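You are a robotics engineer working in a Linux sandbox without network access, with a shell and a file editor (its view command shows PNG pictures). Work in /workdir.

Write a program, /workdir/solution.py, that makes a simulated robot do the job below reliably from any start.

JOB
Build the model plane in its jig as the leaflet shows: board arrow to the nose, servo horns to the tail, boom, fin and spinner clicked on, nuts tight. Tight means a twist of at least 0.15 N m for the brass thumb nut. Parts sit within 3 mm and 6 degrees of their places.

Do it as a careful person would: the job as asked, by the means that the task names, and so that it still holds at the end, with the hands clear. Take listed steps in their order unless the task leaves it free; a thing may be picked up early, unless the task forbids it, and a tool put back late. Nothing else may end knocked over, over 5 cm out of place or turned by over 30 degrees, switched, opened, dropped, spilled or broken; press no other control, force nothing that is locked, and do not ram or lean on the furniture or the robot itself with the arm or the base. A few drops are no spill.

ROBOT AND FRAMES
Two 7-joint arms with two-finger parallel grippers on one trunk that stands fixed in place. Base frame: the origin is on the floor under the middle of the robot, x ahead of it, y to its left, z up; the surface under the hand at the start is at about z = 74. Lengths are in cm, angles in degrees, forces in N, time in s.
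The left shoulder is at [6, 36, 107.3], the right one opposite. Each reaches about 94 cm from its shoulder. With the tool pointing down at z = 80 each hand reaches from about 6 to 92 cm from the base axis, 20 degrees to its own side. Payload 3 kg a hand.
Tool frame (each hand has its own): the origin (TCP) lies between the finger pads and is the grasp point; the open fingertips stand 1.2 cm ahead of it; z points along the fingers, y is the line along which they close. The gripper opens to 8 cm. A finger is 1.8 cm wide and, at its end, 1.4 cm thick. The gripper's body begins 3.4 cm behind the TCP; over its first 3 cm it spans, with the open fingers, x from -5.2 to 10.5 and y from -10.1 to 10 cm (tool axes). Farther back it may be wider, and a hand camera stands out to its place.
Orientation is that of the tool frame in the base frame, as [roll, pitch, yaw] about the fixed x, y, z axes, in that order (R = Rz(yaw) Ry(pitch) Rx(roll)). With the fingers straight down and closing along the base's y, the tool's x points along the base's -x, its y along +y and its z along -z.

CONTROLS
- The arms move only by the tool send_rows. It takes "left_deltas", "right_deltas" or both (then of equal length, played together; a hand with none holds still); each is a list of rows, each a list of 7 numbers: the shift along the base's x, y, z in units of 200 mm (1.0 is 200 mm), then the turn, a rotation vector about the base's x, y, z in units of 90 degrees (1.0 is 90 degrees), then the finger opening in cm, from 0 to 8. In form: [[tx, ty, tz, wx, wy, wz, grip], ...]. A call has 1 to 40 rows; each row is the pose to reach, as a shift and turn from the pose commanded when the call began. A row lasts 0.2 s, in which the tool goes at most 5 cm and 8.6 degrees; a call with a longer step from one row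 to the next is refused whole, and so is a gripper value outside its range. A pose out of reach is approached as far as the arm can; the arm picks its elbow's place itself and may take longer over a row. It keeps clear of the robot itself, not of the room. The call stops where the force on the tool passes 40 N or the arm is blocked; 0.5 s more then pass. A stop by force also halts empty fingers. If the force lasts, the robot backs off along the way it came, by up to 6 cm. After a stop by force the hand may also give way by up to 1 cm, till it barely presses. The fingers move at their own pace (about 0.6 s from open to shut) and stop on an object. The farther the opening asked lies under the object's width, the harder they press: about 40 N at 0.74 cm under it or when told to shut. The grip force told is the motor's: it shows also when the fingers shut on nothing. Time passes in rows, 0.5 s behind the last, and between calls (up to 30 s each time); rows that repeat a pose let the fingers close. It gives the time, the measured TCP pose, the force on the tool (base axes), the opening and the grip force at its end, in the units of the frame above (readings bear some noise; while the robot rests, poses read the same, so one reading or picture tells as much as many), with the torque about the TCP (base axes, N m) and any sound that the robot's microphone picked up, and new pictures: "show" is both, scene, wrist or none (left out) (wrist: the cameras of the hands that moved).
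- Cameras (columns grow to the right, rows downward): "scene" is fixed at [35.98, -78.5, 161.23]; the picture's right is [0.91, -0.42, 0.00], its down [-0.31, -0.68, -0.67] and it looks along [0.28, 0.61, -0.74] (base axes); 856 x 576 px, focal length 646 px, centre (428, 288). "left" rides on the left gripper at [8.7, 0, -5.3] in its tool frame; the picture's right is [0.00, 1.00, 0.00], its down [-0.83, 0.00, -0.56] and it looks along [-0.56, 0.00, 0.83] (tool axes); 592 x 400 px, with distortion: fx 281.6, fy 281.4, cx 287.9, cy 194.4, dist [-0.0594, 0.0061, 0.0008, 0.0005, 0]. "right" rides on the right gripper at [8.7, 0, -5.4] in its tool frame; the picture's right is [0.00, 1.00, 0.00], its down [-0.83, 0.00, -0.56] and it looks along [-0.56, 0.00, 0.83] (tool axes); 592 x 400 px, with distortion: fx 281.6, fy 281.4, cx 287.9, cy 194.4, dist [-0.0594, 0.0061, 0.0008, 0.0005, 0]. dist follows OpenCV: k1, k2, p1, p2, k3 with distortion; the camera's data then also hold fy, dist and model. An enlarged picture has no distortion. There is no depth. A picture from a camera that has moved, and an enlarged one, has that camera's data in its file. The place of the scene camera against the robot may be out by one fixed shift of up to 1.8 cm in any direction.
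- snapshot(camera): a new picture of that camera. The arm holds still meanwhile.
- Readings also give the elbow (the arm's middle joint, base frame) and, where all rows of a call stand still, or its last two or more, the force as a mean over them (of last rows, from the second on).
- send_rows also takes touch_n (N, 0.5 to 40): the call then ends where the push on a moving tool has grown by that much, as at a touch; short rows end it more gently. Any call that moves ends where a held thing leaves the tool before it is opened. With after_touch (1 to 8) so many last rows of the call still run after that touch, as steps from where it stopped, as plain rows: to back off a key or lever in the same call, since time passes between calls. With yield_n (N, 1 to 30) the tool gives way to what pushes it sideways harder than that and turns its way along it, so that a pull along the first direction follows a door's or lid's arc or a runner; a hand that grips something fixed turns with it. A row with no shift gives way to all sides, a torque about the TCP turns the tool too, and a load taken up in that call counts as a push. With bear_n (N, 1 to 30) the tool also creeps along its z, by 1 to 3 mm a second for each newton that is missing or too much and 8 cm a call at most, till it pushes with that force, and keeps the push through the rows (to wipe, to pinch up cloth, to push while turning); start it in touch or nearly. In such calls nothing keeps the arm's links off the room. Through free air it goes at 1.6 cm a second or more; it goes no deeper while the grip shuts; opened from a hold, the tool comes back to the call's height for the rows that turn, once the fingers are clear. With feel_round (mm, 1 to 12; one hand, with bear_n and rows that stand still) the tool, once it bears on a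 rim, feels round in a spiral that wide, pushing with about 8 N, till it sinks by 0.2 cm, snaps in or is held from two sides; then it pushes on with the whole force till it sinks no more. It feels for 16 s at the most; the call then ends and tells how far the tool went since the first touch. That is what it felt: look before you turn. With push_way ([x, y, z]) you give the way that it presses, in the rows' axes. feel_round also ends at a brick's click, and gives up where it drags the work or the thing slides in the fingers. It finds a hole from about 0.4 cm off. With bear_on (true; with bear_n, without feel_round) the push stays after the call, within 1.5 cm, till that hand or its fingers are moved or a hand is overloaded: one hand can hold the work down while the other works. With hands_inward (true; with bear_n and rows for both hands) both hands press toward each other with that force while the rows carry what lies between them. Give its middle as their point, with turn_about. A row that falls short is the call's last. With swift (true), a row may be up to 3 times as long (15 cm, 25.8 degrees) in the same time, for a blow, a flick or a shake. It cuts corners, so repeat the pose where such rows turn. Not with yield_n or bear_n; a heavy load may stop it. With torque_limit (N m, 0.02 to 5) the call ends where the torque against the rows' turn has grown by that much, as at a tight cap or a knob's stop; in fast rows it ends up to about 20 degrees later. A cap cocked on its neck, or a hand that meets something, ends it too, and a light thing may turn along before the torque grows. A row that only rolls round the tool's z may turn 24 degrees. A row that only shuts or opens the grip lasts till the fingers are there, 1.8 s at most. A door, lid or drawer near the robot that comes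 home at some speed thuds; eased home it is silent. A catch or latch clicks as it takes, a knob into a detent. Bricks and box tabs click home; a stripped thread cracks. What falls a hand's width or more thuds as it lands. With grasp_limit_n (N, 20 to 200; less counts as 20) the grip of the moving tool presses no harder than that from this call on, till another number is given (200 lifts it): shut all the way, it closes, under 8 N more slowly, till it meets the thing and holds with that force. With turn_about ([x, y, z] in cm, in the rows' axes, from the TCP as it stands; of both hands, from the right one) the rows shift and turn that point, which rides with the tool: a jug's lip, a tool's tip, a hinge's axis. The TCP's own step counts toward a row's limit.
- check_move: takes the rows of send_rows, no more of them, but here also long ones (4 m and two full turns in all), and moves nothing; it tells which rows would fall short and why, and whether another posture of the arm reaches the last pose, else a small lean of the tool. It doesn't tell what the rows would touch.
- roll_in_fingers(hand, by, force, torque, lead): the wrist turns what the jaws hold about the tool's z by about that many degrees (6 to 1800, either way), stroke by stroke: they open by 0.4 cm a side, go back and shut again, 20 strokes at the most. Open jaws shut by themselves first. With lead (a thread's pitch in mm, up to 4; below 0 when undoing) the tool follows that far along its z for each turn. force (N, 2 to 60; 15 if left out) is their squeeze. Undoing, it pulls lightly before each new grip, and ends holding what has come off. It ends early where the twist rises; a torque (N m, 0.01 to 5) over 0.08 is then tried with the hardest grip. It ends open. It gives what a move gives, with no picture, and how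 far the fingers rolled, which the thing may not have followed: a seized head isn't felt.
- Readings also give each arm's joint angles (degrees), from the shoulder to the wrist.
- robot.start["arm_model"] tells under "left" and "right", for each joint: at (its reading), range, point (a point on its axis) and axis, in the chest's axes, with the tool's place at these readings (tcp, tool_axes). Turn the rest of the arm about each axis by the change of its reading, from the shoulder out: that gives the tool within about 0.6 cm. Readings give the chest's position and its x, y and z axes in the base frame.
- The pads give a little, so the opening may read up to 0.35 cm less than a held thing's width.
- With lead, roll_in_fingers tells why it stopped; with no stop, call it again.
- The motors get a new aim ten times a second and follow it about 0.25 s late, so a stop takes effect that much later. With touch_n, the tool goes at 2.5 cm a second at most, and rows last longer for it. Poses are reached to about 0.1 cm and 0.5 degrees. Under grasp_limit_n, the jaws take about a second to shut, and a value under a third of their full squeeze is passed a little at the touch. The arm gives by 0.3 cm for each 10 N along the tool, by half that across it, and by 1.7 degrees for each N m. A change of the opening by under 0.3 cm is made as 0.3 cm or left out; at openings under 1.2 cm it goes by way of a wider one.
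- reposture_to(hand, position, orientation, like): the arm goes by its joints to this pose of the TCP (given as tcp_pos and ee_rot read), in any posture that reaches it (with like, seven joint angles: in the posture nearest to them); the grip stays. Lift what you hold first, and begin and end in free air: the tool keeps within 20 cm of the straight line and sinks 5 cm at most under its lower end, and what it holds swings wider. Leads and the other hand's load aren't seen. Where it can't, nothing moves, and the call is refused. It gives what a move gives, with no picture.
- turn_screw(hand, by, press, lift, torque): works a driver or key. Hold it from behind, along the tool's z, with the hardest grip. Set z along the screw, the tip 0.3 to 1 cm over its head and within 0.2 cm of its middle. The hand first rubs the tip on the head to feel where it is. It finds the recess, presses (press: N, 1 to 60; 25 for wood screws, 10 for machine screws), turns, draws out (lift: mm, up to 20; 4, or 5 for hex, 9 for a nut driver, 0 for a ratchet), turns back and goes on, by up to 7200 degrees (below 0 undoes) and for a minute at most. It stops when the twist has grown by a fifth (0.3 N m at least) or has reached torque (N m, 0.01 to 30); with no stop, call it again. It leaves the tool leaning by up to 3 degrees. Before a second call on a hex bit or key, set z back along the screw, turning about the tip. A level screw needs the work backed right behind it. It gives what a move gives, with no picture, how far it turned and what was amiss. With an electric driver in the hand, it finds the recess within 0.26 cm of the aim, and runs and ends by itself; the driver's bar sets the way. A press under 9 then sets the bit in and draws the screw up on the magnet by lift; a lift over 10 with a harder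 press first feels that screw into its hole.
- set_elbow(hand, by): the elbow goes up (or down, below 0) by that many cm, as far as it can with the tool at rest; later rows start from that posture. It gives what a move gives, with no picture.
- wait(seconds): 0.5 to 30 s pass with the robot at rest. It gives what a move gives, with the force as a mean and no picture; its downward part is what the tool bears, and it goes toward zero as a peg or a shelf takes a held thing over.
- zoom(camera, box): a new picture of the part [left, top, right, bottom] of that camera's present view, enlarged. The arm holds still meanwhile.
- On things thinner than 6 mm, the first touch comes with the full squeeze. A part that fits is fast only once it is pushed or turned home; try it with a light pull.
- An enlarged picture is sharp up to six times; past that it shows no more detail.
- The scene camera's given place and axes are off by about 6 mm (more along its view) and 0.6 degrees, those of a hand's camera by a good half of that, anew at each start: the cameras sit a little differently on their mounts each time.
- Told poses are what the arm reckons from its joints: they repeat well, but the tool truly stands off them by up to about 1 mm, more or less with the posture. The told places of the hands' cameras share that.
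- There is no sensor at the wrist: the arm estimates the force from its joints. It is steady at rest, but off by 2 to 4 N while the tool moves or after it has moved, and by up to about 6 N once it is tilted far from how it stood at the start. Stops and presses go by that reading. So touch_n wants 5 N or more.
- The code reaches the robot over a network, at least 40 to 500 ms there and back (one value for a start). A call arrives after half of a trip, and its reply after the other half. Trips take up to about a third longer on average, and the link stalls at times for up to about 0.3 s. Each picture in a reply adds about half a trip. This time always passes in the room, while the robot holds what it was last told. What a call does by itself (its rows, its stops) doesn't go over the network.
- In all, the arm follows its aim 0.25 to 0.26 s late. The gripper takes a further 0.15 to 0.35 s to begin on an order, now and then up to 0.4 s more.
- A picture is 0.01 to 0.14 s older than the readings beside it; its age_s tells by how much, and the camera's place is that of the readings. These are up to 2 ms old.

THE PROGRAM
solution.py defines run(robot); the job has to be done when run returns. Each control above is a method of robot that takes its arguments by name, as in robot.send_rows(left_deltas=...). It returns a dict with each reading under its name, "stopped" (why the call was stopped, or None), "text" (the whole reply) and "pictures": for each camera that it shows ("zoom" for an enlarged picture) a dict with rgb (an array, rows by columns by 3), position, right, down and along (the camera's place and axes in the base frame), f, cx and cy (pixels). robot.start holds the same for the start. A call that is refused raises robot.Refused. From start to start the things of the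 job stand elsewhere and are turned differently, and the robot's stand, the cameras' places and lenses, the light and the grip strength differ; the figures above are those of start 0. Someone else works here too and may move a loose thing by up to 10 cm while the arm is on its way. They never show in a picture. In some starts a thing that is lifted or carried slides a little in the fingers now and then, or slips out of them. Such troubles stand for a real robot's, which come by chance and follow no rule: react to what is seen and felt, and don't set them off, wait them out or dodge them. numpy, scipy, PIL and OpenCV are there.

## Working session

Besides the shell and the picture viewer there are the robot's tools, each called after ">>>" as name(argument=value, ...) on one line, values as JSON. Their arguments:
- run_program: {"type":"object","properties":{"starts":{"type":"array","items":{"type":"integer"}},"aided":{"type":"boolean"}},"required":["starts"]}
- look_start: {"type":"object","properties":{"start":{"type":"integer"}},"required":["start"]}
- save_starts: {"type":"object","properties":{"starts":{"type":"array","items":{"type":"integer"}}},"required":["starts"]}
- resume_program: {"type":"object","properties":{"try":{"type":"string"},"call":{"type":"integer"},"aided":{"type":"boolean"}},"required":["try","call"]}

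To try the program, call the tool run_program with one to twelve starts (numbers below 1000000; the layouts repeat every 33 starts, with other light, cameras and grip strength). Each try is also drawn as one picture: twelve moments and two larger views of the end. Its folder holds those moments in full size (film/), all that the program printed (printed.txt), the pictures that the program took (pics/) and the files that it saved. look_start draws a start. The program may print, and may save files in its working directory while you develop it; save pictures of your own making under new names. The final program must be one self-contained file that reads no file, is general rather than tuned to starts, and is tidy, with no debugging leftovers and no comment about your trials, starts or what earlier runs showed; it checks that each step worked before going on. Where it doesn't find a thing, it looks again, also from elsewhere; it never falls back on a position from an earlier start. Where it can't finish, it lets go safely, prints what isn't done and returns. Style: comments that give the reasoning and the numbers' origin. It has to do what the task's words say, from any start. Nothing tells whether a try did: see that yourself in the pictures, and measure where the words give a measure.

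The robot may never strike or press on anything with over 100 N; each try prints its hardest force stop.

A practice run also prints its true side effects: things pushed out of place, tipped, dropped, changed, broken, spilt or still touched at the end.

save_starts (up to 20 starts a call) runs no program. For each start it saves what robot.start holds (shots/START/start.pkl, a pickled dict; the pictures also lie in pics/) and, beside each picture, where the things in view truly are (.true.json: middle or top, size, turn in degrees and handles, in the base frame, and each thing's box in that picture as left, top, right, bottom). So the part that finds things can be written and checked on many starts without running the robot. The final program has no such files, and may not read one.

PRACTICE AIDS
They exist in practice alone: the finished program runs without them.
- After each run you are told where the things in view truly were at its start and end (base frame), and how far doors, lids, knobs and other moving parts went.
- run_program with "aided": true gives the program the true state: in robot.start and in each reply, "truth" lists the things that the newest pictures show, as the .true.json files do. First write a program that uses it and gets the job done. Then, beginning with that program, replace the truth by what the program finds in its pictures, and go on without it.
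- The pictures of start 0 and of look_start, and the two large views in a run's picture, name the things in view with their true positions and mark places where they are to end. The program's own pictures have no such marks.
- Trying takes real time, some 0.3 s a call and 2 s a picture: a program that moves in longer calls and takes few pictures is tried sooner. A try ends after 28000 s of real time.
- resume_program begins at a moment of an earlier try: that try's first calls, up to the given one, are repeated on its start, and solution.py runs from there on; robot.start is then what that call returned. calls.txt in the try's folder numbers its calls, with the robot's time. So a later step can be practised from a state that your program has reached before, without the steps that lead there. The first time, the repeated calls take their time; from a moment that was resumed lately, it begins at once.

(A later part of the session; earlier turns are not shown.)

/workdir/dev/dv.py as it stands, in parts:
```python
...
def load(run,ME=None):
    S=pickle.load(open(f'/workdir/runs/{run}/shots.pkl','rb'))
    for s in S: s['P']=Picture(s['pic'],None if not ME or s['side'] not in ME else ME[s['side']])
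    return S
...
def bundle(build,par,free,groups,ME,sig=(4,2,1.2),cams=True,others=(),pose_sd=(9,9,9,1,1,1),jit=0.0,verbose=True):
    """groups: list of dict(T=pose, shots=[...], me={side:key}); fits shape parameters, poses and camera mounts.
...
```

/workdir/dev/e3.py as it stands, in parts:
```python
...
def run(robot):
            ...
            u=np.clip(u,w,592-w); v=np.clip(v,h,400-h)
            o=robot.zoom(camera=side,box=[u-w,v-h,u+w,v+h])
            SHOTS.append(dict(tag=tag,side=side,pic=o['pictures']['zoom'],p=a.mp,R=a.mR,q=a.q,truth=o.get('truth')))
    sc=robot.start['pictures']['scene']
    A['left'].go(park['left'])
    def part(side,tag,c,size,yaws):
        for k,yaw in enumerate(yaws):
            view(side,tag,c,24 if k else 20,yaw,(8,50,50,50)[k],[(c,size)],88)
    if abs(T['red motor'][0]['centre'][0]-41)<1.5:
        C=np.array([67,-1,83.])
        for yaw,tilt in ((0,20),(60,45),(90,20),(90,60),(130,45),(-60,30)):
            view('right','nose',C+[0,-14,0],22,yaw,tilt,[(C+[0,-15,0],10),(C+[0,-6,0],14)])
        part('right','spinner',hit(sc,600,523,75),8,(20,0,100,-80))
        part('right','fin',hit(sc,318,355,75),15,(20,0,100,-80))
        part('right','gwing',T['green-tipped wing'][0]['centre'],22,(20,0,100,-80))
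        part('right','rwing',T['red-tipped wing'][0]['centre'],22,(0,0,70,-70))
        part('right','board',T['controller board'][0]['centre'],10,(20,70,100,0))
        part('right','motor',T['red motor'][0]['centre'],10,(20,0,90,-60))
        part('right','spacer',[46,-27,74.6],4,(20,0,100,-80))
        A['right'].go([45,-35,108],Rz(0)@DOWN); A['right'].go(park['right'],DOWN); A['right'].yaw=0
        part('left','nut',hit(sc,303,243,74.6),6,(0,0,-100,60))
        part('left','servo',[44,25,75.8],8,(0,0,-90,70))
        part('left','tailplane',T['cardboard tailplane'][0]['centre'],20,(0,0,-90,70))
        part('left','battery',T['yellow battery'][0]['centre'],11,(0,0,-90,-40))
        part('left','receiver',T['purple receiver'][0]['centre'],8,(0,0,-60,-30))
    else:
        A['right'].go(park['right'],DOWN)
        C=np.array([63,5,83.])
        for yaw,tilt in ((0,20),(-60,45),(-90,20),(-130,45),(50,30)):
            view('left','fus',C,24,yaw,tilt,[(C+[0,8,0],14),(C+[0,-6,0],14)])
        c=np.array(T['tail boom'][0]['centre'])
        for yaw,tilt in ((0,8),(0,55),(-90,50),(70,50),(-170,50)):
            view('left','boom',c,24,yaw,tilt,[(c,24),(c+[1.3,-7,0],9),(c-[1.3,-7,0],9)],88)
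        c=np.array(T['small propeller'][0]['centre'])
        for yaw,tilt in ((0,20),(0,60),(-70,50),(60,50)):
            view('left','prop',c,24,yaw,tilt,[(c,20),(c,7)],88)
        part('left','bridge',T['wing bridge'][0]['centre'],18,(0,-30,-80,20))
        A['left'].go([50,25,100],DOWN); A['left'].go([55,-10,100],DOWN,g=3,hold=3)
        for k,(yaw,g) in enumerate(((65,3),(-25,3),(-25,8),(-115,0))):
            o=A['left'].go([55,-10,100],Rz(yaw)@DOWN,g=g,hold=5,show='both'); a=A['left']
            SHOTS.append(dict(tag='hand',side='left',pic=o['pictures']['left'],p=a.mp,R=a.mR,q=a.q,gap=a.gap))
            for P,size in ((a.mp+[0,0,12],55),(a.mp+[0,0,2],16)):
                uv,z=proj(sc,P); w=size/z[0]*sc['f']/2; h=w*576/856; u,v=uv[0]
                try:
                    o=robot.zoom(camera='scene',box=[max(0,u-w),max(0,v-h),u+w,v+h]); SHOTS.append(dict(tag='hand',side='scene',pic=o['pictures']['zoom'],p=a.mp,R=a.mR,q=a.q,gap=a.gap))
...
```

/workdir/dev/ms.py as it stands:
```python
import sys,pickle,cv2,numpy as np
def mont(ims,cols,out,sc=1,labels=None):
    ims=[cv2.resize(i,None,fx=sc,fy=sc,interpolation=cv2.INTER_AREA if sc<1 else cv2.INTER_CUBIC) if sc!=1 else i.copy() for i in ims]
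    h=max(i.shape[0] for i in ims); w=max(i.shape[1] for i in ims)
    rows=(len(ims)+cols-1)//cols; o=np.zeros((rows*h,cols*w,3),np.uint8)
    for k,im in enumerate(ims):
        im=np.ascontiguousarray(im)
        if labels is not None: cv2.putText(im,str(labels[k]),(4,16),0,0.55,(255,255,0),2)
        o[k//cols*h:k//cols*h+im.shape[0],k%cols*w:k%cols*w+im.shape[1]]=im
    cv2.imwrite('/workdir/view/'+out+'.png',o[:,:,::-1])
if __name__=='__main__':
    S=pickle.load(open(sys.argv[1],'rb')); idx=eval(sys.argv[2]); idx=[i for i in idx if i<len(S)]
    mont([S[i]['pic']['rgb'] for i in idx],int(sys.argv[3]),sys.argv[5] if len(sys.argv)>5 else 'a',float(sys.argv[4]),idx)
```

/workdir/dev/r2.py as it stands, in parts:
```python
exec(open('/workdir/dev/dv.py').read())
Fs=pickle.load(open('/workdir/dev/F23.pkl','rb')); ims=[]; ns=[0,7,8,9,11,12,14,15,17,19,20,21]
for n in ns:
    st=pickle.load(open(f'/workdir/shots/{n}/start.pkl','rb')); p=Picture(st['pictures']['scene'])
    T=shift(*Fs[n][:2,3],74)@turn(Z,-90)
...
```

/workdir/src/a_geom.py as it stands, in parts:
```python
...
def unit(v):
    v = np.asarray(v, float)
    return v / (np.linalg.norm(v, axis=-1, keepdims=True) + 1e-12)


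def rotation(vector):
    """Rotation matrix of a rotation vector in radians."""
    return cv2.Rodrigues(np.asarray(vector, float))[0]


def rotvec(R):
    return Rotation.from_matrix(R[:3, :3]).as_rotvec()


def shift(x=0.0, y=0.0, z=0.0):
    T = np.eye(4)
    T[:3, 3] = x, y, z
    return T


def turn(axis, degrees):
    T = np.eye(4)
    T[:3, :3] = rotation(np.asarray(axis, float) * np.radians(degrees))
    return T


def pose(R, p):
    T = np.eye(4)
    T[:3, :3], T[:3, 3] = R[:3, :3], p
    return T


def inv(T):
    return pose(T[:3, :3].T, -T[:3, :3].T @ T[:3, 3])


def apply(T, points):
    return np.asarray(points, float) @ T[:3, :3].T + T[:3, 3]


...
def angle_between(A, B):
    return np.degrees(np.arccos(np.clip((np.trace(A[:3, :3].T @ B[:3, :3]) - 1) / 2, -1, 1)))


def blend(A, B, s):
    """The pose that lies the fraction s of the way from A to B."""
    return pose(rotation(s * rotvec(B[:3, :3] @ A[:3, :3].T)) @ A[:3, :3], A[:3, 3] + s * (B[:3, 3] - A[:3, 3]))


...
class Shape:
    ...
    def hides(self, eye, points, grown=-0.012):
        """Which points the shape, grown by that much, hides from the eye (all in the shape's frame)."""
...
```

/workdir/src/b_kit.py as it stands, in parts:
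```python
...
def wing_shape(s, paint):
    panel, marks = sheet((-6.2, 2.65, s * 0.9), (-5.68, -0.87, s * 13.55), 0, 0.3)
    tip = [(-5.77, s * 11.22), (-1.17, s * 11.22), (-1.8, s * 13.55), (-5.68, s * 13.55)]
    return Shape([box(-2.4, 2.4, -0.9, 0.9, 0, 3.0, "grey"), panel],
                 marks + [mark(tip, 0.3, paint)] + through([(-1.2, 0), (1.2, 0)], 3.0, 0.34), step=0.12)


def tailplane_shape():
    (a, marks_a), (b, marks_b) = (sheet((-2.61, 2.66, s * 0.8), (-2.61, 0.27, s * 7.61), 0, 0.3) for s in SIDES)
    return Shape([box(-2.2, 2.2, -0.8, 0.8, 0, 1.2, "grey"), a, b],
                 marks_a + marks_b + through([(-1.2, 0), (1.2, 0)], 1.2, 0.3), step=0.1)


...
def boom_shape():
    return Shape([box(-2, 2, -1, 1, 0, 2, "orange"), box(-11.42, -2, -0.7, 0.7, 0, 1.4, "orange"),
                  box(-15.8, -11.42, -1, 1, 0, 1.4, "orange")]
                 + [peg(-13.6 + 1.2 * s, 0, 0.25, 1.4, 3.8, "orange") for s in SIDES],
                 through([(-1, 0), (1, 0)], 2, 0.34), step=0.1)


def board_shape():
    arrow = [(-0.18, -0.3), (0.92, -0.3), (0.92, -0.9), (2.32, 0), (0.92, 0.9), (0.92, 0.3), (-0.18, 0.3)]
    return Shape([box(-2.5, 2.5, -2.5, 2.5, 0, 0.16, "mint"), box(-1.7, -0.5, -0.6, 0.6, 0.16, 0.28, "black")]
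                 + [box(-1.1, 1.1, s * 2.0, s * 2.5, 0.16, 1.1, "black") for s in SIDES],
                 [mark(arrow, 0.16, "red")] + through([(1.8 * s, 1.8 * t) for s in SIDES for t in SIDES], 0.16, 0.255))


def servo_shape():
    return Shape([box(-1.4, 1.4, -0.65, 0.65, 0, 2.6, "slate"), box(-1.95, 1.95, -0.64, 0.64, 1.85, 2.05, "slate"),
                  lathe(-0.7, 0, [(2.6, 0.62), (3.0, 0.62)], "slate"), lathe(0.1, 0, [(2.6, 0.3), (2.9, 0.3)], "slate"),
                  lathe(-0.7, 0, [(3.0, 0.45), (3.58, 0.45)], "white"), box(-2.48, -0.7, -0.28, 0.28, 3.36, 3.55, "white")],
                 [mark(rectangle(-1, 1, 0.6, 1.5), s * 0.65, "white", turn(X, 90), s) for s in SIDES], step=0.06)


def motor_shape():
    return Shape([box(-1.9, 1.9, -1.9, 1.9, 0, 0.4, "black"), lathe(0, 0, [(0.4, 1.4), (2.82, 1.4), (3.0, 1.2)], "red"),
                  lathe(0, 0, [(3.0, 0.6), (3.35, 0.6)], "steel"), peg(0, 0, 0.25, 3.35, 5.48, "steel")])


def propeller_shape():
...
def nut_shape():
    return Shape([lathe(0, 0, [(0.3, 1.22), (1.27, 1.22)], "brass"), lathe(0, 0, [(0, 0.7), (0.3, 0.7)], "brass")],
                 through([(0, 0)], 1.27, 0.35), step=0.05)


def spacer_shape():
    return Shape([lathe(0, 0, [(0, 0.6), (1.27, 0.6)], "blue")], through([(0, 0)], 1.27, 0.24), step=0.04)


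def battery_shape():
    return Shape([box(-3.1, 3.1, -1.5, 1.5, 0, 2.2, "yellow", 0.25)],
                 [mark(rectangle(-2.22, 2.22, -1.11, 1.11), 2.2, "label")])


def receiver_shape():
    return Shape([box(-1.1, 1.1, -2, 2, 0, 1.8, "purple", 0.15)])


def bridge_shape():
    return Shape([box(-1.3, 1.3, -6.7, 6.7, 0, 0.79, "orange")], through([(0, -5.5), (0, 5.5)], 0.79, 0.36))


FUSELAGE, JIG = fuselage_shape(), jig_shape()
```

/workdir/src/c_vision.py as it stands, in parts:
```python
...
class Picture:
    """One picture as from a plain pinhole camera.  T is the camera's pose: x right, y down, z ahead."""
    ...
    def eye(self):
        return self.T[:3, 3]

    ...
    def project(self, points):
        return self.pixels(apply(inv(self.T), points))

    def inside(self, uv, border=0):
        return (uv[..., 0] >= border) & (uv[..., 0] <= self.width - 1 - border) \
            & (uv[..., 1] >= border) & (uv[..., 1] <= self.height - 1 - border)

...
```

View /workdir/view/a.png

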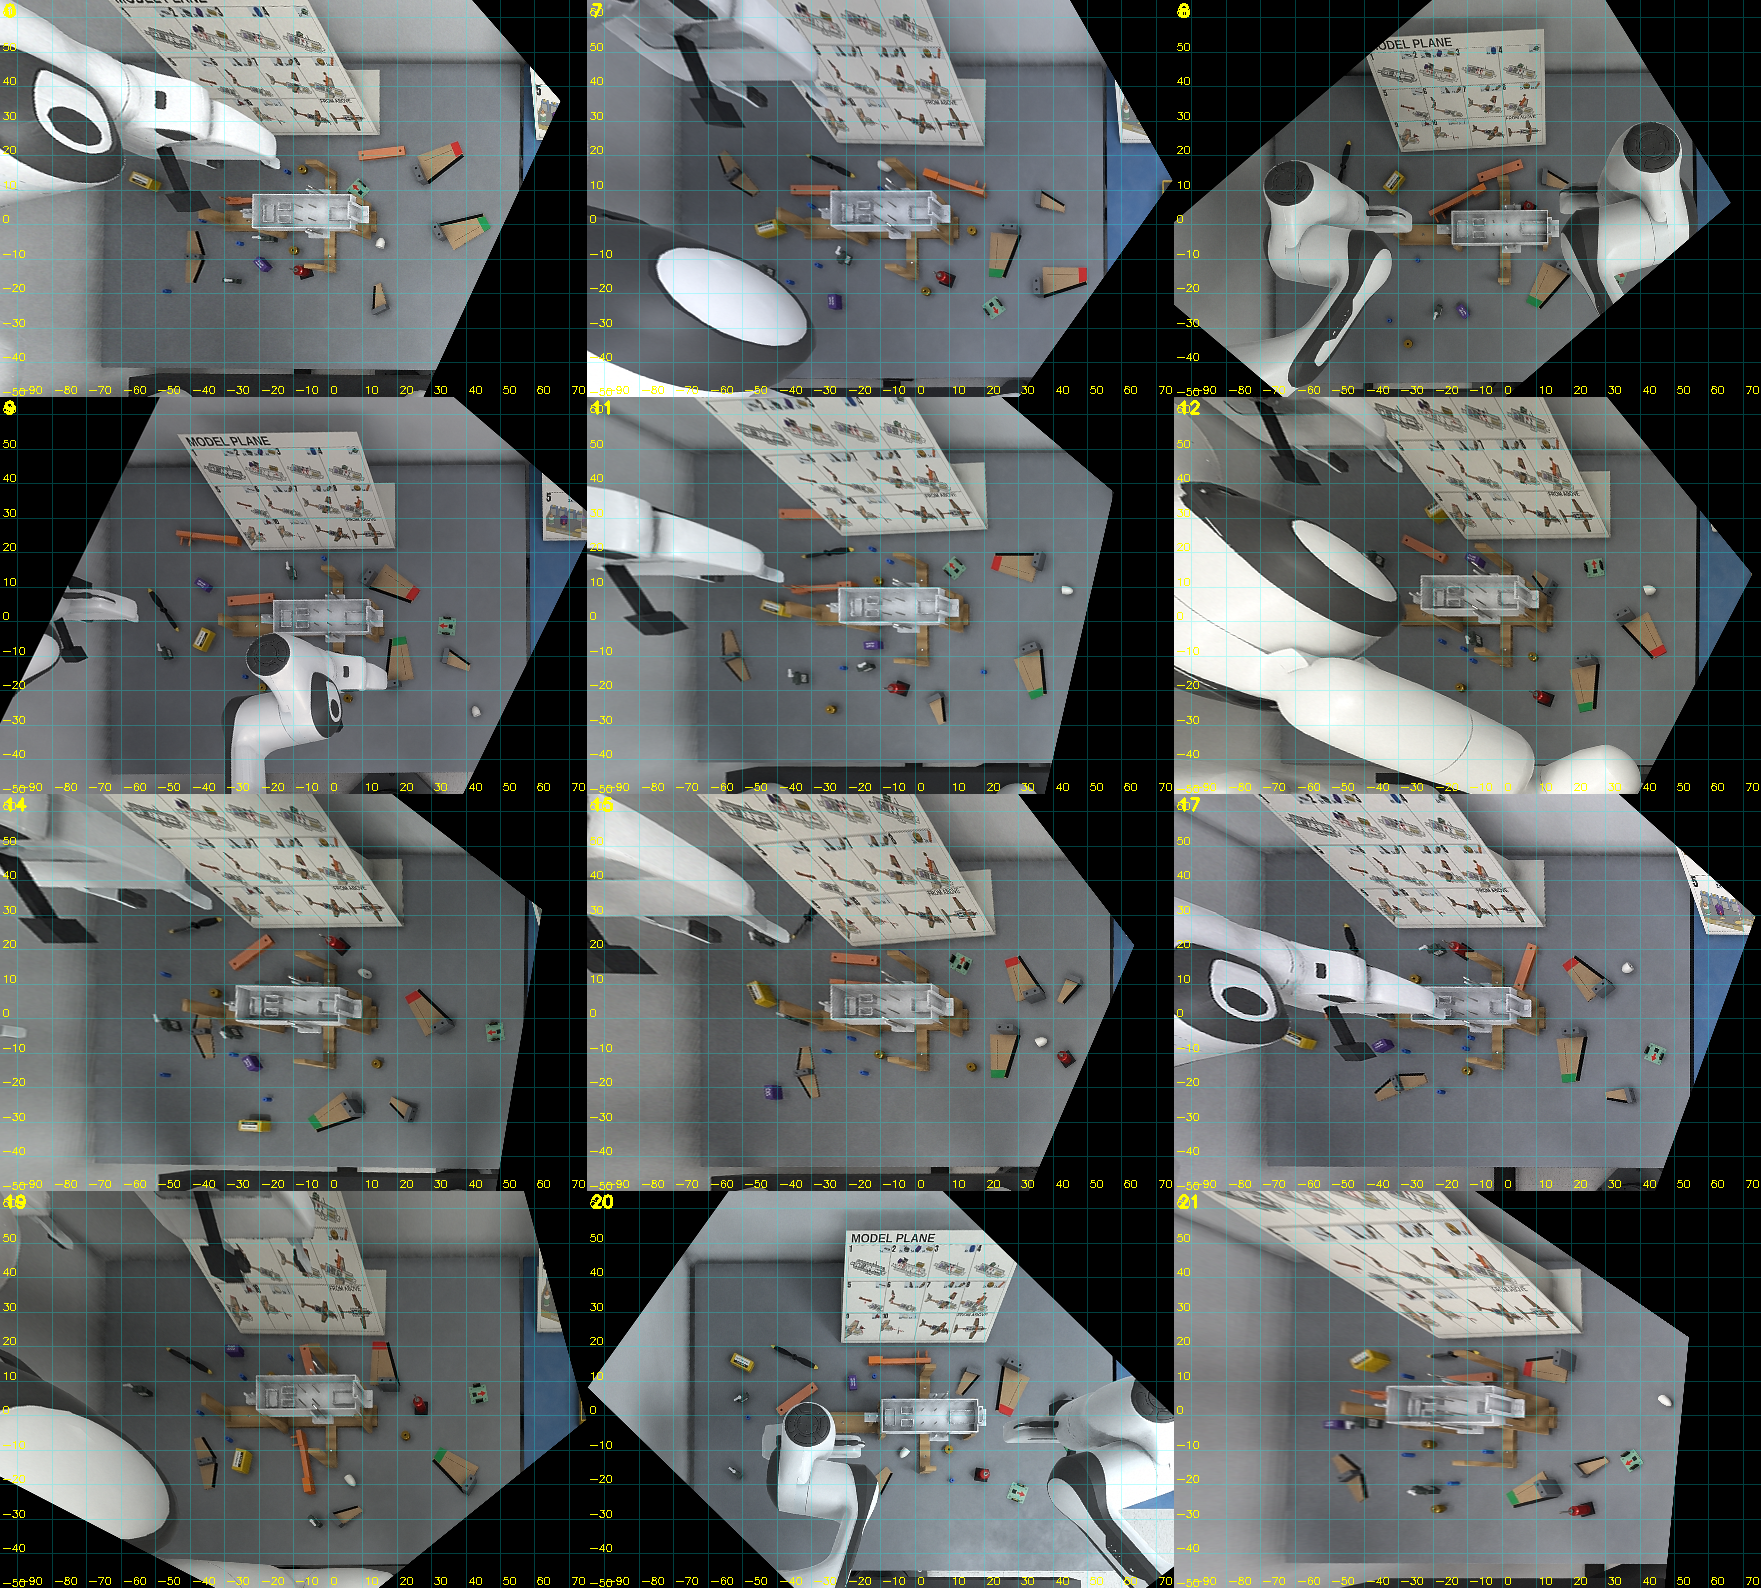

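```bash
cd /workdir
cat > dev/r3.py <<'EOF'
exec(open('/workdir/dev/dv.py').read())
import json,collections
SH={'yellow battery':battery_shape(),'purple receiver':receiver_shape(),'tail servo':servo_shape(),'blue spacer':spacer_shape(),'controller board':board_shape(),'cardboard tailplane':tailplane_shape(),'green-tipped wing':wing_shape(-1,'green'),'red-tipped wing':wing_shape(1,'red'),'wing bridge':bridge_shape(),'red motor':motor_shape(),'small propeller':propeller_shape(),'tail boom':boom_shape(),'brass thumb nut':nut_shape()}
def render(p,sh,T):
    L=np.full((p.height,p.width),-1,np.int16); names=[]
    items=[(apply(T,s.points)[:,2].max(),cv2.convexHull((p.project(apply(T,s.points))*8).astype(np.int32)),s.paint) for s in sh.solids]
    items+=[(apply(T,m)[:,2].max()+.01,(p.project(apply(T,m))*8).astype(np.int32),c) for m,nr,c in sh.marks if (T[:3,:3]@nr)@(p.eye-apply(T,m[0]))>0]
    for z,poly,c in sorted(items,key=lambda t:t[0]):
        if c not in names: names.append(c)
        cv2.fillPoly(L,[poly],names.index(c),8,3)
    return L,names
D=collections.defaultdict(list); Fs=pickle.load(open('/workdir/dev/F23.pkl','rb'))
for n in range(23):
    st=pickle.load(open(f'/workdir/shots/{n}/start.pkl','rb'))
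    for cam in ('left','right'):
        p=Picture(st['pictures'][cam]); im=cv2.GaussianBlur(p.rgb.astype(np.float32),(0,0),.6); tab=np.median(im[:200].reshape(-1,3),0)
        items=[(t['name'],SH[t['name']],shift(*t['centre'][:2],74)@turn(Z,t['yaw'])@shift(*-SH[t['name']].middle[:2])) for t in json.load(open(f'/workdir/shots/{n}/pics/000_{cam}.true.json'))['things'] if t['name'] in SH and t['tilt']==0]
        for name,sh,T in items:
            if FUSELAGE.hides(apply(inv(Fs[n]),p.eye),apply(inv(Fs[n])@T,sh.points),1).any() or JIG.hides(apply(inv(Fs[n]),p.eye),apply(inv(Fs[n])@T,sh.points),1).any(): continue
            uv=p.project(apply(T,sh.points))
            if not p.inside(uv,5).all() or uv[:,1].max()>265: continue
            g=dict(T=T,shots=[dict(P=p,side=cam,pic=st['pictures'][cam])],me={cam:cam})
            try: bundle(lambda q:sh,{},[],[g],{cam:np.eye(4)},sig=(3,2,1.2),cams=False,verbose=False,pose_sd=(9,9,.001,1e-4,1e-4,.03))
            except Exception: continue
            L,names=render(p,sh,g['T'])
            for k,c in enumerate(names):
                m=cv2.erode((L==k).astype(np.uint8),np.ones((3,3)))>0
                if m.sum()>=3: D[name.split()[-1]+':'+c].append(im[m][np.random.permutation(m.sum())[:40]]/tab)
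        D['table'].append(im[:200:9,::9].reshape(-1,3)/tab); D['_tab'].append(tab[None]/255)
        if n in (0,7,8,9,11,12,14,15,17):
            L,names=render(p,JIG,Fs[n]); L2,_=render(p,FUSELAGE,Fs[n]); L[265:]=-1; L2[265:]=-1
            D['wood'].append(im[cv2.erode(((L==0)&(L2<0)).astype(np.uint8),np.ones((3,3)))>0][::10]/tab); D['fus'].append(im[L2==0][::30]/tab)
for k in sorted(D):
    a=np.vstack(D[k]).astype(np.float32); h=cv2.cvtColor(a[None],cv2.COLOR_RGB2HSV)[0]; hh=(h[:,0]+30)%360-30
    q=lambda v,r=2:np.percentile(v,[3,15,50,85,97]).round(r)
    print(f'{k:18s}{len(D[k]):3d} H',q(hh,0),'S',q(h[:,1]),'V',q(h[:,2]))
EOF
time python3 dev/r3.py
```

```text
_tab               46 H [  8.  30. 210. 241. 325.] S [0.01 0.02 0.04 0.12 0.18] V [0.33 0.37 0.43 0.5  0.6 ]
battery:label      18 H [ 37.  42.  47.  60. 113.] S [0.02 0.04 0.07 0.24 0.67] V [0.42 0.79 1.45 1.81 1.93]
battery:yellow     18 H [43. 44. 46. 46. 47.] S [0.48 0.66 0.77 0.87 0.91] V [0.8  1.02 1.35 1.66 1.78]
board:black        16 H [ 41.  56. 119. 146. 161.] S [0.05 0.13 0.22 0.28 0.38] V [0.15 0.23 0.36 0.56 0.72]
board:hole         14 H [131. 133. 137. 141. 144.] S [0.13 0.16 0.2  0.22 0.25] V [0.81 0.87 0.97 1.07 1.16]
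board:mint         16 H [111. 127. 134. 139. 143.] S [0.15 0.18 0.23 0.25 0.26] V [0.93 1.16 1.29 1.38 1.44]
board:red          16 H [ 2.  3.  5.  9. 15.] S [0.45 0.58 0.68 0.75 0.78] V [1.1  1.3  1.42 1.54 1.62]
boom:hole           5 H [ 5.  8. 15. 19. 24.] S [0.61 0.77 0.86 0.93 0.96] V [0.36 0.4  0.64 0.87 1.14]
boom:orange         5 H [17. 18. 19. 20. 22.] S [0.47 0.53 0.59 0.68 0.78] V [0.63 0.92 1.35 1.57 1.74]
bridge:hole        17 H [12. 16. 18. 19. 20.] S [0.62 0.65 0.75 0.83 0.91] V [0.66 0.74 0.92 1.12 1.21]
bridge:orange      17 H [17. 18. 19. 20. 22.] S [0.45 0.51 0.56 0.59 0.67] V [0.79 1.12 1.51 1.72 1.9 ]
fus                18 H [ 16.  32.  54. 201. 243.] S [0.01 0.01 0.02 0.05 0.14] V [0.73 0.99 1.38 1.74 2.03]
motor:black        12 H [-22.  -7.  33. 245. 319.] S [0.01 0.02 0.05 0.14 0.34] V [0.15 0.21 0.27 0.36 0.46]
motor:red          12 H [-1.  0.  1.  2.  3.] S [0.52 0.67 0.75 0.8  0.85] V [0.41 0.57 0.88 1.09 1.53]
motor:steel        12 H [ 6.  9. 15. 24. 35.] S [0.12 0.18 0.27 0.38 0.47] V [0.59 0.68 0.8  1.05 1.28]
propeller:black    21 H [ -5.  47. 212. 259. 307.] S [0.01 0.02 0.05 0.12 0.38] V [0.17 0.22 0.27 0.35 0.55]
propeller:hole      2 H [102. 111. 191. 236. 239.] S [0.04 0.05 0.11 0.2  0.21] V [0.04 0.04 0.08 0.14 0.15]
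propeller:yellow   20 H [44. 46. 47. 48. 52.] S [0.43 0.51 0.59 0.67 0.72] V [0.97 1.31 1.62 1.83 1.9 ]
receiver:purple    18 H [254. 258. 261. 263. 266.] S [0.17 0.23 0.42 0.52 0.55] V [0.47 0.62 0.99 1.28 1.5 ]
servo:slate        34 H [ 57.  96. 131. 151. 191.] S [0.03 0.05 0.08 0.1  0.13] V [0.36 0.46 0.58 0.76 0.99]
servo:white        34 H [ 17.  34.  54. 219. 284.] S [0.01 0.01 0.02 0.04 0.08] V [0.77 1.41 1.73 1.93 2.07]
spacer:blue        81 H [216. 220. 221. 222. 225.] S [0.06 0.49 0.62 0.72 0.77] V [0.53 0.68 0.93 1.31 1.5 ]
spacer:hole        36 H [220. 220. 221. 226. 231.] S [0.64 0.79 0.87 0.93 0.96] V [0.43 0.66 0.82 1.03 1.23]
table              46 H [ 17.  34. 168. 220. 258.] S [0.   0.01 0.03 0.22 0.49] V [0.58 0.84 1.03 1.28 1.66]
tailplane:black     9 H [  5.  24.  32.  46. 178.] S [0.03 0.11 0.38 0.51 0.71] V [0.07 0.11 0.2  0.37 0.53]
tailplane:card      9 H [29. 30. 31. 32. 34.] S [0.33 0.36 0.39 0.4  0.41] V [0.96 1.09 1.21 1.34 1.52]
tailplane:grey      9 H [  4.  24. 153. 233. 280.] S [0.   0.01 0.03 0.15 0.29] V [0.45 0.56 0.74 0.84 0.97]
tailplane:hole      6 H [-13.  50. 189. 220. 304.] S [0.01 0.02 0.05 0.09 0.13] V [0.11 0.23 0.36 0.45 0.47]
wing:black         15 H [ -7.  20.  37. 211. 251.] S [0.02 0.03 0.12 0.38 0.51] V [0.09 0.12 0.17 0.3  0.88]
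wing:card          15 H [31. 31. 32. 33. 34.] S [0.33 0.37 0.39 0.41 0.42] V [1.   1.19 1.31 1.38 1.44]
wing:green          5 H [118. 134. 138. 140. 140.] S [0.41 0.51 0.61 0.68 0.73] V [0.98 1.03 1.13 1.18 1.2 ]
wing:grey          15 H [  8.  28. 157. 211. 259.] S [0.01 0.01 0.03 0.08 0.24] V [0.32 0.4  0.63 0.85 0.94]
wing:hole          15 H [ 29. 197. 211. 248. 292.] S [0.01 0.03 0.06 0.13 0.2 ] V [0.16 0.24 0.35 0.5  0.83]
wing:red           10 H [1. 1. 2. 4. 7.] S [0.55 0.7  0.74 0.77 0.78] V [1.18 1.35 1.48 1.59 1.69]
wood               18 H [30. 31. 33. 34. 35.] S [0.21 0.39 0.45 0.5  0.55] V [0.51 0.74 1.07 1.39 1.57]
real	0m3.822s
user	0m3.662s
sys	0m0.139s
```

```bash
cd /workdir && python3 -c "
import pickle
for n in (0,3):
  st=pickle.load(open(f'shots/{n}/start.pkl','rb'))
  for s in ('left','right'): print(st['arm_model'][s]); print(st[s+'_tcp_pos'],st[s+'_elbow'])
print([k for k in st], st['chest axes'])
"
```

```text
{'at': [3.93, -2.36, 2.53, 120.5, 0.07, 61.96, 6.35], 'range': [[-164.0, 164.0], [-99.0, 99.0], [-164.0, 164.0], [6.0, 174.0], [-164.0, 164.0], [-33.0, 179.0], [-209.0, 119.0]], 'point': [[6.0, 36.0, 0.0], [6.0, 36.0, 0.0], [4.7, 36.09, 31.57], [12.89, 35.16, 31.91], [50.41, 30.94, 21.07], [50.41, 30.94, 21.07], [59.13, 29.96, 10.36]], 'axis': [[0.0, 0.0, -1.0], [0.0685, 0.9977, 0.0], [0.041, -0.0028, -0.9992], [0.1124, 0.9937, 0.0018], [-0.8763, 0.0983, 0.4717], [0.1118, 0.9937, 0.0007], [0.0018, -0.0009, 1.0]], 'slides': [False, False, False, False, False, False, False], 'tcp': [59.12, 29.97, 0.36], 'tool_axes': [[-1.0, 0.0012, 0.0018], [0.0012, 1.0, 0.0009], [-0.0018, 0.0009, -1.0]]}
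[59.11, 29.95, 107.67] [12.91, 35.19, 139.2]
{'at': [7.25, -0.92, 5.0, 111.93, 0.08, 69.01, 12.22], 'range': [[-164.0, 164.0], [-99.0, 99.0], [-164.0, 164.0], [6.0, 174.0], [-164.0, 164.0], [-33.0, 179.0], [-209.0, 119.0]], 'point': [[6.0, -36.0, 0.0], [6.0, -36.0, 0.0], [5.49, -36.06, 31.6], [13.56, -34.31, 31.73], [51.48, -26.09, 25.66], [51.48, -26.09, 25.66], [60.08, -24.23, 14.96]], 'axis': [[0.0, 0.0, 1.0], [-0.1262, 0.992, 0.0], [-0.016, -0.002, 0.9999], [-0.2122, 0.9772, -0.0014], [0.9123, 0.1976, -0.3586], [-0.2117, 0.9773, -0.0001], [-0.0004, -0.0002, -1.0]], 'slides': [False, False, False, False, False, False, False], 'tcp': [60.07, -24.23, 4.96], 'tool_axes': [[-1.0, 0.0, 0.0004], [0.0, 1.0, -0.0002], [-0.0004, -0.0002, -1.0]]}
[60.08, -24.24, 112.27] [13.48, -34.31, 139.0]
{'at': [6.41, -17.51, 6.35, 131.36, 2.06, 66.03, 11.61], 'range': [[-164.0, 164.0], [-99.0, 99.0], [-164.0, 164.0], [6.0, 174.0], [-164.0, 164.0], [-33.0, 179.0], [-209.0, 119.0]], 'point': [[6.0, 36.0, 0.0], [6.0, 36.0, 0.0], [-3.45, 37.06, 30.14], [4.22, 35.28, 32.6], [41.81, 27.25, 24.56], [41.81, 27.25, 24.56], [50.44, 25.48, 13.87]], 'axis': [[0.0, 0.0, -1.0], [0.1116, 0.9938, 0.0], [0.2991, -0.0336, -0.9536], [0.2156, 0.9759, 0.0333], [-0.8953, 0.184, 0.4057], [0.2015, 0.9795, 0.0003], [-0.0007, -0.0002, 1.0]], 'slides': [False, False, False, False, False, False, False], 'tcp': [50.45, 25.48, 3.87], 'tool_axes': [[-1.0, 0.0002, -0.0007], [0.0002, 1.0, 0.0002], [0.0007, 0.0002, -1.0]]}
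[50.44, 25.48, 111.17] [4.2, 35.3, 139.9]
{'at': [11.17, 5.54, 5.17, 107.87, -0.52, 66.59, 16.54], 'range': [[-164.0, 164.0], [-99.0, 99.0], [-164.0, 164.0], [6.0, 174.0], [-164.0, 164.0], [-33.0, 179.0], [-209.0, 119.0]], 'point': [[6.0, -36.0, 0.0], [6.0, -36.0, 0.0], [8.99, -35.41, 31.45], [16.87, -33.1, 30.66], [53.82, -22.21, 22.99], [53.82, -22.21, 22.99], [62.26, -19.7, 12.3]], 'axis': [[0.0, 0.0, 1.0], [-0.1938, 0.981, 0.0], [0.0946, 0.0187, 0.9953], [-0.281, 0.9597, 0.0087], [0.8799, 0.2612, -0.3968], [-0.2844, 0.9587, 0.0004], [0.0004, 0.0005, -1.0]], 'slides': [False, False, False, False, False, False, False], 'tcp': [62.26, -19.69, 2.3], 'tool_axes': [[-1.0, 0.0003, -0.0004], [0.0003, 1.0, 0.0005], [0.0004, 0.0005, -1.0]]}
[62.25, -19.7, 109.61] [16.89, -33.1, 138.0]
['stopped', 'text', 't', 'left_tcp_pos', 'left_ee_rot', 'left_contact_force', 'left_ft_torque', 'left_finger_gap', 'left_grasp_force', 'left_joint angles', 'left_elbow', 'right_tcp_pos', 'right_ee_rot', 'right_contact_force', 'right_ft_torque', 'right_finger_gap', 'right_grasp_force', 'right_joint angles', 'right_elbow', 'chest position', 'chest axes', 'pictures', 'arm_model'] [[1.0, -0.0002, 0.0], [0.0002, 1.0, 0.0], [0.0, 0.0, 1.0]]
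```

```bash
cd /workdir && cat > src/e_chain.py <<'EOF'


# ----------------------------------------------------------------------------------------------
# The arm's joints and the gripper's shape.
# ----------------------------------------------------------------------------------------------

DOWN = turn(Y, 180)


def spin(axis, angles):
    """Rotation matrices about one axis, for an array of angles in radians."""
    K = np.cross(np.eye(3), axis)
    return np.eye(3) + np.sin(angles)[..., None, None] * K + (1 - np.cos(angles))[..., None, None] * (K @ K)


def swing(axis, p, q):
    """The angle about the axis that takes p to q."""
    return np.arctan2(np.cross(p, q) @ axis, np.sum(p * q, -1) - (p @ axis) * (q @ axis))


def two_swings(outer, inner, p, q):
    """Angles about two square axes that take p to q, inner one first: both answers, on a new first axis."""
    with np.errstate(invalid="ignore"):
        rest = np.sqrt(np.sum(p * p, -1) - (p @ inner) ** 2 - (q @ outer) ** 2)
    between = (p @ inner)[..., None] * inner + (q @ outer)[..., None] * outer \
        + np.stack([rest, -rest])[..., None] * np.cross(outer, inner)
    return swing(outer, between, q), swing(inner, p, between)


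class Chain:
    """The seven joints of one arm.  The first three meet in the shoulder, the fifth and sixth in the wrist."""

    def __init__(self, start, side):
        model = start["arm_model"][side]
        chest = pose(np.array(start["chest axes"], float).T, start["chest position"])
        self.at, self.range = np.array(model["at"], float), np.array(model["range"], float)
        self.points, self.axes = apply(chest, model["point"]), unit(np.array(model["axis"]) @ chest[:3, :3].T)
        self.tool = chest @ pose(Rotation.from_matrix(np.array(model["tool_axes"]).T).as_matrix(), model["tcp"])
        self.shoulder = self.points[0]

    def links(self, q):
        """How each link has moved from where the model shows it."""
        T, out = np.eye(4), []
        for point, axis, angle in zip(self.points, self.axes, np.radians(q - self.at)):
            R = rotation(axis * angle)
            T = T @ pose(R, point - R @ point)
            out.append(T)
        return out

    def forward(self, q):
        return self.links(q)[-1] @ self.tool

    def balls(self, q):
        """Centres and radii of balls that enclose elbow, forearm and wrist, which bulges along joint 6."""
        links = self.links(q)
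        elbow, wrist, head = (apply(links[k], self.points[k]) for k in (3, 4, 6))
        across = 6.5 * links[4][:3, :3] @ self.axes[5]
        fore = wrist + 0.3 * (elbow - wrist)
        return (np.array([elbow, (elbow + wrist) / 2, fore + across, fore - across, wrist + across, wrist - across,
                          wrist, head]), np.array([11, 9, 6, 6, 6, 6, 6.5, 6]))

    def solutions(self, T, last):
        """The postures that reach T with these angles of joint 7, in closed form (Paden and Kahan)."""
        a, S, P4, W, P7 = self.axes, *self.points[[0, 3, 4, 6]]
        moved = T @ inv(self.tool)
        R = moved[:3, :3] @ spin(a[6], -np.radians(last - self.at[6]))
        to_shoulder = S - apply(moved, P7) - R @ (W - P7)
        u, v = W - P4, S - P4
        bend = swing(a[3], u, v)
        with np.errstate(invalid="ignore"):
            d4 = bend - np.sign(bend) * np.arccos((u @ u + v @ v - np.sum(to_shoulder ** 2, 1))
                                                  / (2 * np.linalg.norm(u) * np.linalg.norm(v)))
        d5, d6 = two_swings(a[4], a[5], np.einsum("nij,ni->nj", R, to_shoulder), spin(a[3], -d4) @ v - u)
        upper = R @ np.swapaxes(spin(a[3], d4) @ spin(a[4], d5) @ spin(a[5], d6), -1, -2)
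        d1, d2 = two_swings(a[0], a[1], a[2], upper @ a[2])
        d3 = swing(a[2], a[1], np.swapaxes(spin(a[0], d1) @ spin(a[1], d2), -1, -2) @ upper @ a[1])
        q = np.stack(np.broadcast_arrays(*np.degrees(np.broadcast_arrays(d1, d2, d3, d4, d5, d6)),
                                         last - self.at[6]), -1).reshape(-1, 7) + self.at
        middle = self.range.mean(1)
        q = (q - middle + 180) % 360 - 180 + middle
        return q[np.isfinite(q).all(1)]

    def strain(self, q):
        """How awkward postures are: elbow swung aside, joints near their ends, arm stretched (straight at 27)."""
        margin = np.minimum(q - self.range[:, 0], self.range[:, 1] - q)
        cost = (q[:, 2] / 45) ** 2 + (q[:, 4] / 110) ** 4 + np.sum((np.maximum(28 - margin, 0) / 16) ** 2, 1) \
            + (np.maximum(70 - q[:, 3], 0) / 22) ** 2
        return np.where((margin.min(1) > 7) & (q[:, 3] > 40), cost, np.inf)

    def posture(self, T, near=None):
        """The least awkward posture for T (of those like `near`) and its strain, or (None, inf)."""
        best, last = (None, np.inf), np.arange(*self.range[6], 3.0)
        for _ in range(2):
            q = self.solutions(T, last)
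            cost = self.strain(q)
            rank = cost if near is None else cost + np.sum(((q - near) / 25) ** 2, 1)
            if not np.isfinite(cost).any():
                break
            best = q[rank.argmin()], cost[rank.argmin()]
            last = best[0][6] + np.arange(-3, 3.1, 0.25)
        return best
EOF
cat > dev/t1.py <<'EOF'
exec(open('/workdir/dev/dv.py').read()); exec(open('/workdir/src/e_chain.py').read())
import time
st=pickle.load(open('/workdir/shots/0/start.pkl','rb'))
for side in('left','right'):
    c=Chain(st,side)
    for T in (c.tool,shift(62,0,76)@turn(Z,70)@DOWN,shift(88,25,75)@turn(Y,-25)@DOWN,shift(65,-20,83)@turn(Z,90)@turn(Y,-60)@DOWN,shift(65,25,85)@turn(Y,45)@DOWN,shift(35,10,75)@turn(Z,160)@DOWN):
        t=time.time(); q,s=c.posture(T); t=time.time()-t
        print(side,q,round(s,2),round(t*1e3,1),None if q is None else (np.abs(c.forward(q)-T).max()).round(3))
EOF
python3 dev/t1.py
```

```text
left [  8.291  -2.359  -1.78  120.5    -0.13   61.96    6.5  ] 0.0 2.5 0.001
left [ 44.546  47.632 -12.699  97.218  15.697  36.891  93.25 ] 0.1 1.9 0.001
left [ 8.412 69.765 -1.117 63.554 -6.494 22.045 13.75 ] 0.09 1.9 0.002
left None inf 1.0 None
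left [  8.199  56.175   0.205  64.079   5.937 104.35    7.5  ] 0.07 1.8 0.002
left [  24.365   23.118    9.455  152.166  -36.584    6.21  -130.5  ] 0.2 1.8 0.001
right [  9.583  -0.917   2.682 111.93    0.04   69.01   12.25 ] 0.0 1.8 0.0
right [ 32.7    46.578   0.037  97.63   -0.047  35.791 -37.25 ] 0.0 1.8 0.0
right None inf 1.0 None
right [  -2.854   37.964    5.13   109.347   71.431   62.005 -142.25 ] 0.19 1.8 0.001
right None inf 0.9 None
right [  57.79    34.035   -0.012  125.699    0.018   20.265 -102.25 ] 0.0 1.8 0.0
```

```bash
cd /workdir && cat > dev/e6.py <<'EOF'
def tp(o,s): return pose(Rotation.from_euler('xyz',o[s+'_ee_rot'],degrees=True).as_matrix(),o[s+'_tcp_pos'])
def run(robot):
    np.set_printoptions(precision=2,suppress=True,linewidth=200)
    C={s:Chain(robot.start,s) for s in('left','right')}; last=[robot.start]
    def rep(tag,o,s,T,q=None):
        M=tp(o,s); print(tag,'dt %.1f'%(o['t']-last[0]['t']),o['stopped'],'err',(M[:3,3]-T[:3,3]),'%.2f'%angle_between(M,T),'q',np.array(o[s+'_joint angles']).round(),'want',None if q is None else q.round(),'F',o[s+'_contact_force'],'fk',C[s].forward(np.array(o[s+'_joint angles']))[:3,3]-M[:3,3]); last[0]=o
    def rp(s,T):
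        q,_=C[s].posture(T)
        try: o=robot.reposture_to(hand=s,position=T[:3,3].tolist(),orientation=Rotation.from_matrix(T[:3,:3]).as_euler('xyz',degrees=True).tolist(),like=q.tolist()); rep('RP',o,s,T,q); return o
        except robot.Refused as e: print('refused',e)
    def rows(s,T,n,g=8,hold=0,**kw):
        A=tp(last[0],s); P=[blend(A,T,min(1,i/n)) for i in range(1,n+1+hold)]
        R=[[*((p[:3,3]-A[:3,3])/20),*(rotvec(p[:3,:3]@A[:3,:3].T)/(np.pi/2)),g] for p in P]; R=np.array(R).tolist()
        o=robot.send_rows(**{s+'_deltas':R},**kw); rep('rows',o,s,T,C[s].posture(T)[0]); return o
    o=rp('left',shift(38,34,112)@DOWN); print(o['text'])
    rp('right',shift(45,-40,100)@turn(Z,120)@DOWN)
    rp('right',shift(60,0,100)@turn(Z,-60)@DOWN)
    rp('right',shift(75,-25,98)@turn(Y,-30)@turn(Z,180)@DOWN)
    rp('right',shift(62,-30,95)@turn(Z,90)@turn(Y,-70)@DOWN)
    rp('right',shift(45,-40,100)@DOWN)
    rows('right',shift(45,-40,100)@turn(Z,120)@DOWN,16)
    rows('right',shift(60,0,100)@turn(Z,-50)@DOWN,22)
    rows('right',shift(62,-30,95)@turn(Z,90)@turn(Y,-70)@DOWN,22)
    rows('right',shift(75,-25,98)@turn(Y,-30)@turn(Z,180)@DOWN,20)
    rows('right',shift(75,-25,98)@turn(Y,-30)@turn(Z,180)@DOWN,1)
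    rp('right',shift(75,-25,98)@turn(Y,-30)@turn(Z,180)@DOWN)
    rp('right',shift(35,-30,90)@DOWN)
    rows('right',shift(35,-30,77)@DOWN,6,g=0)
    for i in range(3): rows('right',shift(35.05+.05*i,-30,77)@DOWN,1,g=0)
    o=rows('right',shift(35,-30,74.5)@DOWN,25,g=0,touch_n=5); print(o['text'])
    rows('right',shift(35,-30,77)@DOWN,3,g=0)
    o=rows('right',shift(35,-30,74.5)@DOWN,5,g=0,touch_n=6)
    rows('right',shift(35,-30,75.3)@DOWN,3,g=0)
    o=rows('right',tp(last[0],'right'),8,g=0,bear_n=15); print(o['text'])
    rows('right',shift(35,-30,80)@DOWN,3,g=0)
    print(robot.check_move(right_deltas=[[0,0,0,0,0,-1.5,2],[0,0,0,0,0,-1.9,2],[3,0,0,0,0,-1.9,2]]))
    rp('right',shift(38,-40,112)@DOWN)
EOF
cat src/a_geom.py src/e_chain.py dev/e6.py > solution.py
```

```text
(no output)
```

>>> run_program(starts=[44])

```text
start 44: the program crashed; ended at 48 s after 12 calls; force stops 0; side effects: none; picture: runs/012_start44/film.png
truly, at the start (base frame, cm): yellow battery middle [63.7, 32.2, 75.1], turned 72.0 degrees; purple receiver middle [53.1, 4.6, 74.9], turned 4.0 degrees; tail servo middle [46.9, 6.1, 75.8], turned 115.0 degrees; tail servo middle [43.9, 25.4, 75.8], turned -178.0 degrees; blue spacer middle [46.6, 13.7, 74.6], turned 103.0 degrees; blue spacer middle [80.8, 5.0, 74.6], turned 156.0 degrees; blue spacer middle [77.2, -0.1, 74.6], turned 4.0 degrees; blue spacer middle [45.5, -27.0, 74.6], turned -64.0 degrees; controller board middle [75.6, -18.3, 74.5], turned 45.0 degrees; cardboard tailplane middle [49.8, 46.7, 74.6], turned 111.0 degrees; green-tipped wing middle [45.6, -41.5, 75.5], turned -69.0 degrees; red-tipped wing middle [77.1, -36.9, 75.5], turned -16.0 degrees; wing bridge middle [91.0, 25.2, 74.4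], turned 0.0 degrees; red motor middle [40.7, -2.7, 76.7], turned 160.0 degrees; small propeller middle [79.9, 18.2, 74.5], turned 98.0 degrees; tail boom middle [69.6, 18.7, 75.9], turned -87.0 degrees
truly, at the end (base frame, cm): yellow battery middle [63.7, 32.2, 75.1], turned 72.0 degrees; purple receiver middle [53.1, 4.6, 74.9], turned 4.0 degrees; tail servo middle [46.9, 6.1, 75.8], turned 115.0 degrees; tail servo middle [43.9, 25.4, 75.8], turned -178.0 degrees; blue spacer middle [46.6, 13.7, 74.6], turned 103.0 degrees; blue spacer middle [80.8, 5.0, 74.6], turned 156.0 degrees; blue spacer middle [77.2, -0.1, 74.6], turned 4.0 degrees; blue spacer middle [45.5, -27.0, 74.6], turned -64.0 degrees; controller board middle [75.6, -18.3, 74.5], turned 45.0 degrees; cardboard tailplane middle [49.8, 46.7, 74.6], turned 111.0 degrees; green-tipped wing middle [45.6, -41.5, 75.5], turned -69.0 degrees; red-tipped wing middle [77.1, -36.9, 75.5], turned -16.0 degrees; wing bridge middle [91.0, 25.2, 74.4], turned 0.0 degrees; red motor middle [40.7, -2.7, 76.7], turned 160.0 degrees; small propeller middle [79.9, 18.2, 74.5], turned 98.0 degrees; tail boom middle [69.6, 18.7, 75.9], turned -87.0 degrees
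 -4. 100.   1.  58.  93.] F [-1.4, -1.7, 0.1] fk [-0.03 -0.02 -0.07]
RP dt 6.8 None err [ 0.01 -0.02  0.01] 0.35 q [   6.   22.    2.  114.  -18.   15. -156.] want [   8.   22.   -0.  114.  -16.   15. -157.] F [-1.0, -0.7, 0.6] fk [-0.   -0.08 -0.  ]
RP dt 2.8 None err [-0.04  0.03  0.02] 0.30 q [ -16.   24.    4.  116.   67.   81. -140.] want [ -15.   25.    2.  116.   67.   82. -140.] F [-0.4, -1.0, -1.6] fk [ 0.03 -0.06 -0.01]
RP dt 4.1 None err [ 0.01 -0.01  0.02] 0.20 q [ -6. -22.  -0. 153.  -0.  49.  -6.] want [ -6. -22.  -0. 153.  -0.  49.  -6.] F [-0.3, 0.8, -0.4] fk [-0.01 -0.06  0.01]
rows dt 3.8 None err [-0.02  0.03 -0.02] 0.33 q [  14.  -23.  -20.  153.  -10.   50. -118.] want [  -6.  -22.   -0.  153.   -0.   49. -126.] F [-0.8, -1.2, -0.4] fk [-0.01  0.04  0.01]
rows dt 5.3 None err [-0.03  0.03  0.02] 0.32 q [ 29.  21.   6. 100.  -2.  58.  86.] want [ 34.  21.   0. 100.  -0.  58.  84.] F [-1.5, -1.3, -0.1] fk [ 0.01 -0.1  -0.03]
rows dt 5.8 None err [0.05 0.01 0.01] 0.17 q [ -35.   27.   25.  116.   60.   74. -137.] want [ -15.   25.    2.  116.   67.   82. -140.] F [-0.3, -1.3, -2.2] fk [-0.01 -0.08 -0.01]
rows dt 5.5 None err [ 0.03 -0.08  0.01] 0.10 q [   0.   22.    8.  113.  -24.   16. -152.] want [   8.   22.   -0.  114.  -16.   15. -157.] F [-3.5, -1.7, 0.6] fk [-0.02 -0.04 -0.02]
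rows dt 0.9 None err [0.01 0.   0.  ] 0.10 q [   0.   22.    8.  113.  -24.   16. -152.] want [   8.   22.   -0.  114.  -16.   15. -157.] F [-1.0, -0.9, -0.3] fk [-0.   -0.11 -0.02]
RP dt 1.1 None err [ 0.02  0.   -0.02] 0.10 q [   6.   22.    2.  114.  -18.   16. -156.] want [   8.   22.   -0.  114.  -16.   15. -157.] F [-2.5, 0.9, 0.6] fk [-0.03  0.01 -0.07]
Traceback (most recent call last):
  File "solution.py", line 314, in run
    rp('right',shift(35,-30,90)@DOWN)
    ~~^^^^^^^^^^^^^^^^^^^^^^^^^^^^^^^
  File "solution.py", line 296, in rp
    try: o=robot.reposture_to(hand=s,position=T[:3,3].tolist(),orientation=Rotation.from_matrix(T[:3,:3]).as_euler('xyz',degrees=True).tolist(),like=q.tolist()); rep('RP',o,s,T,q); return o
                                                                                                                                                     ^^^^^^^^
AttributeError: 'NoneType' object has no attribute 'tolist'
```

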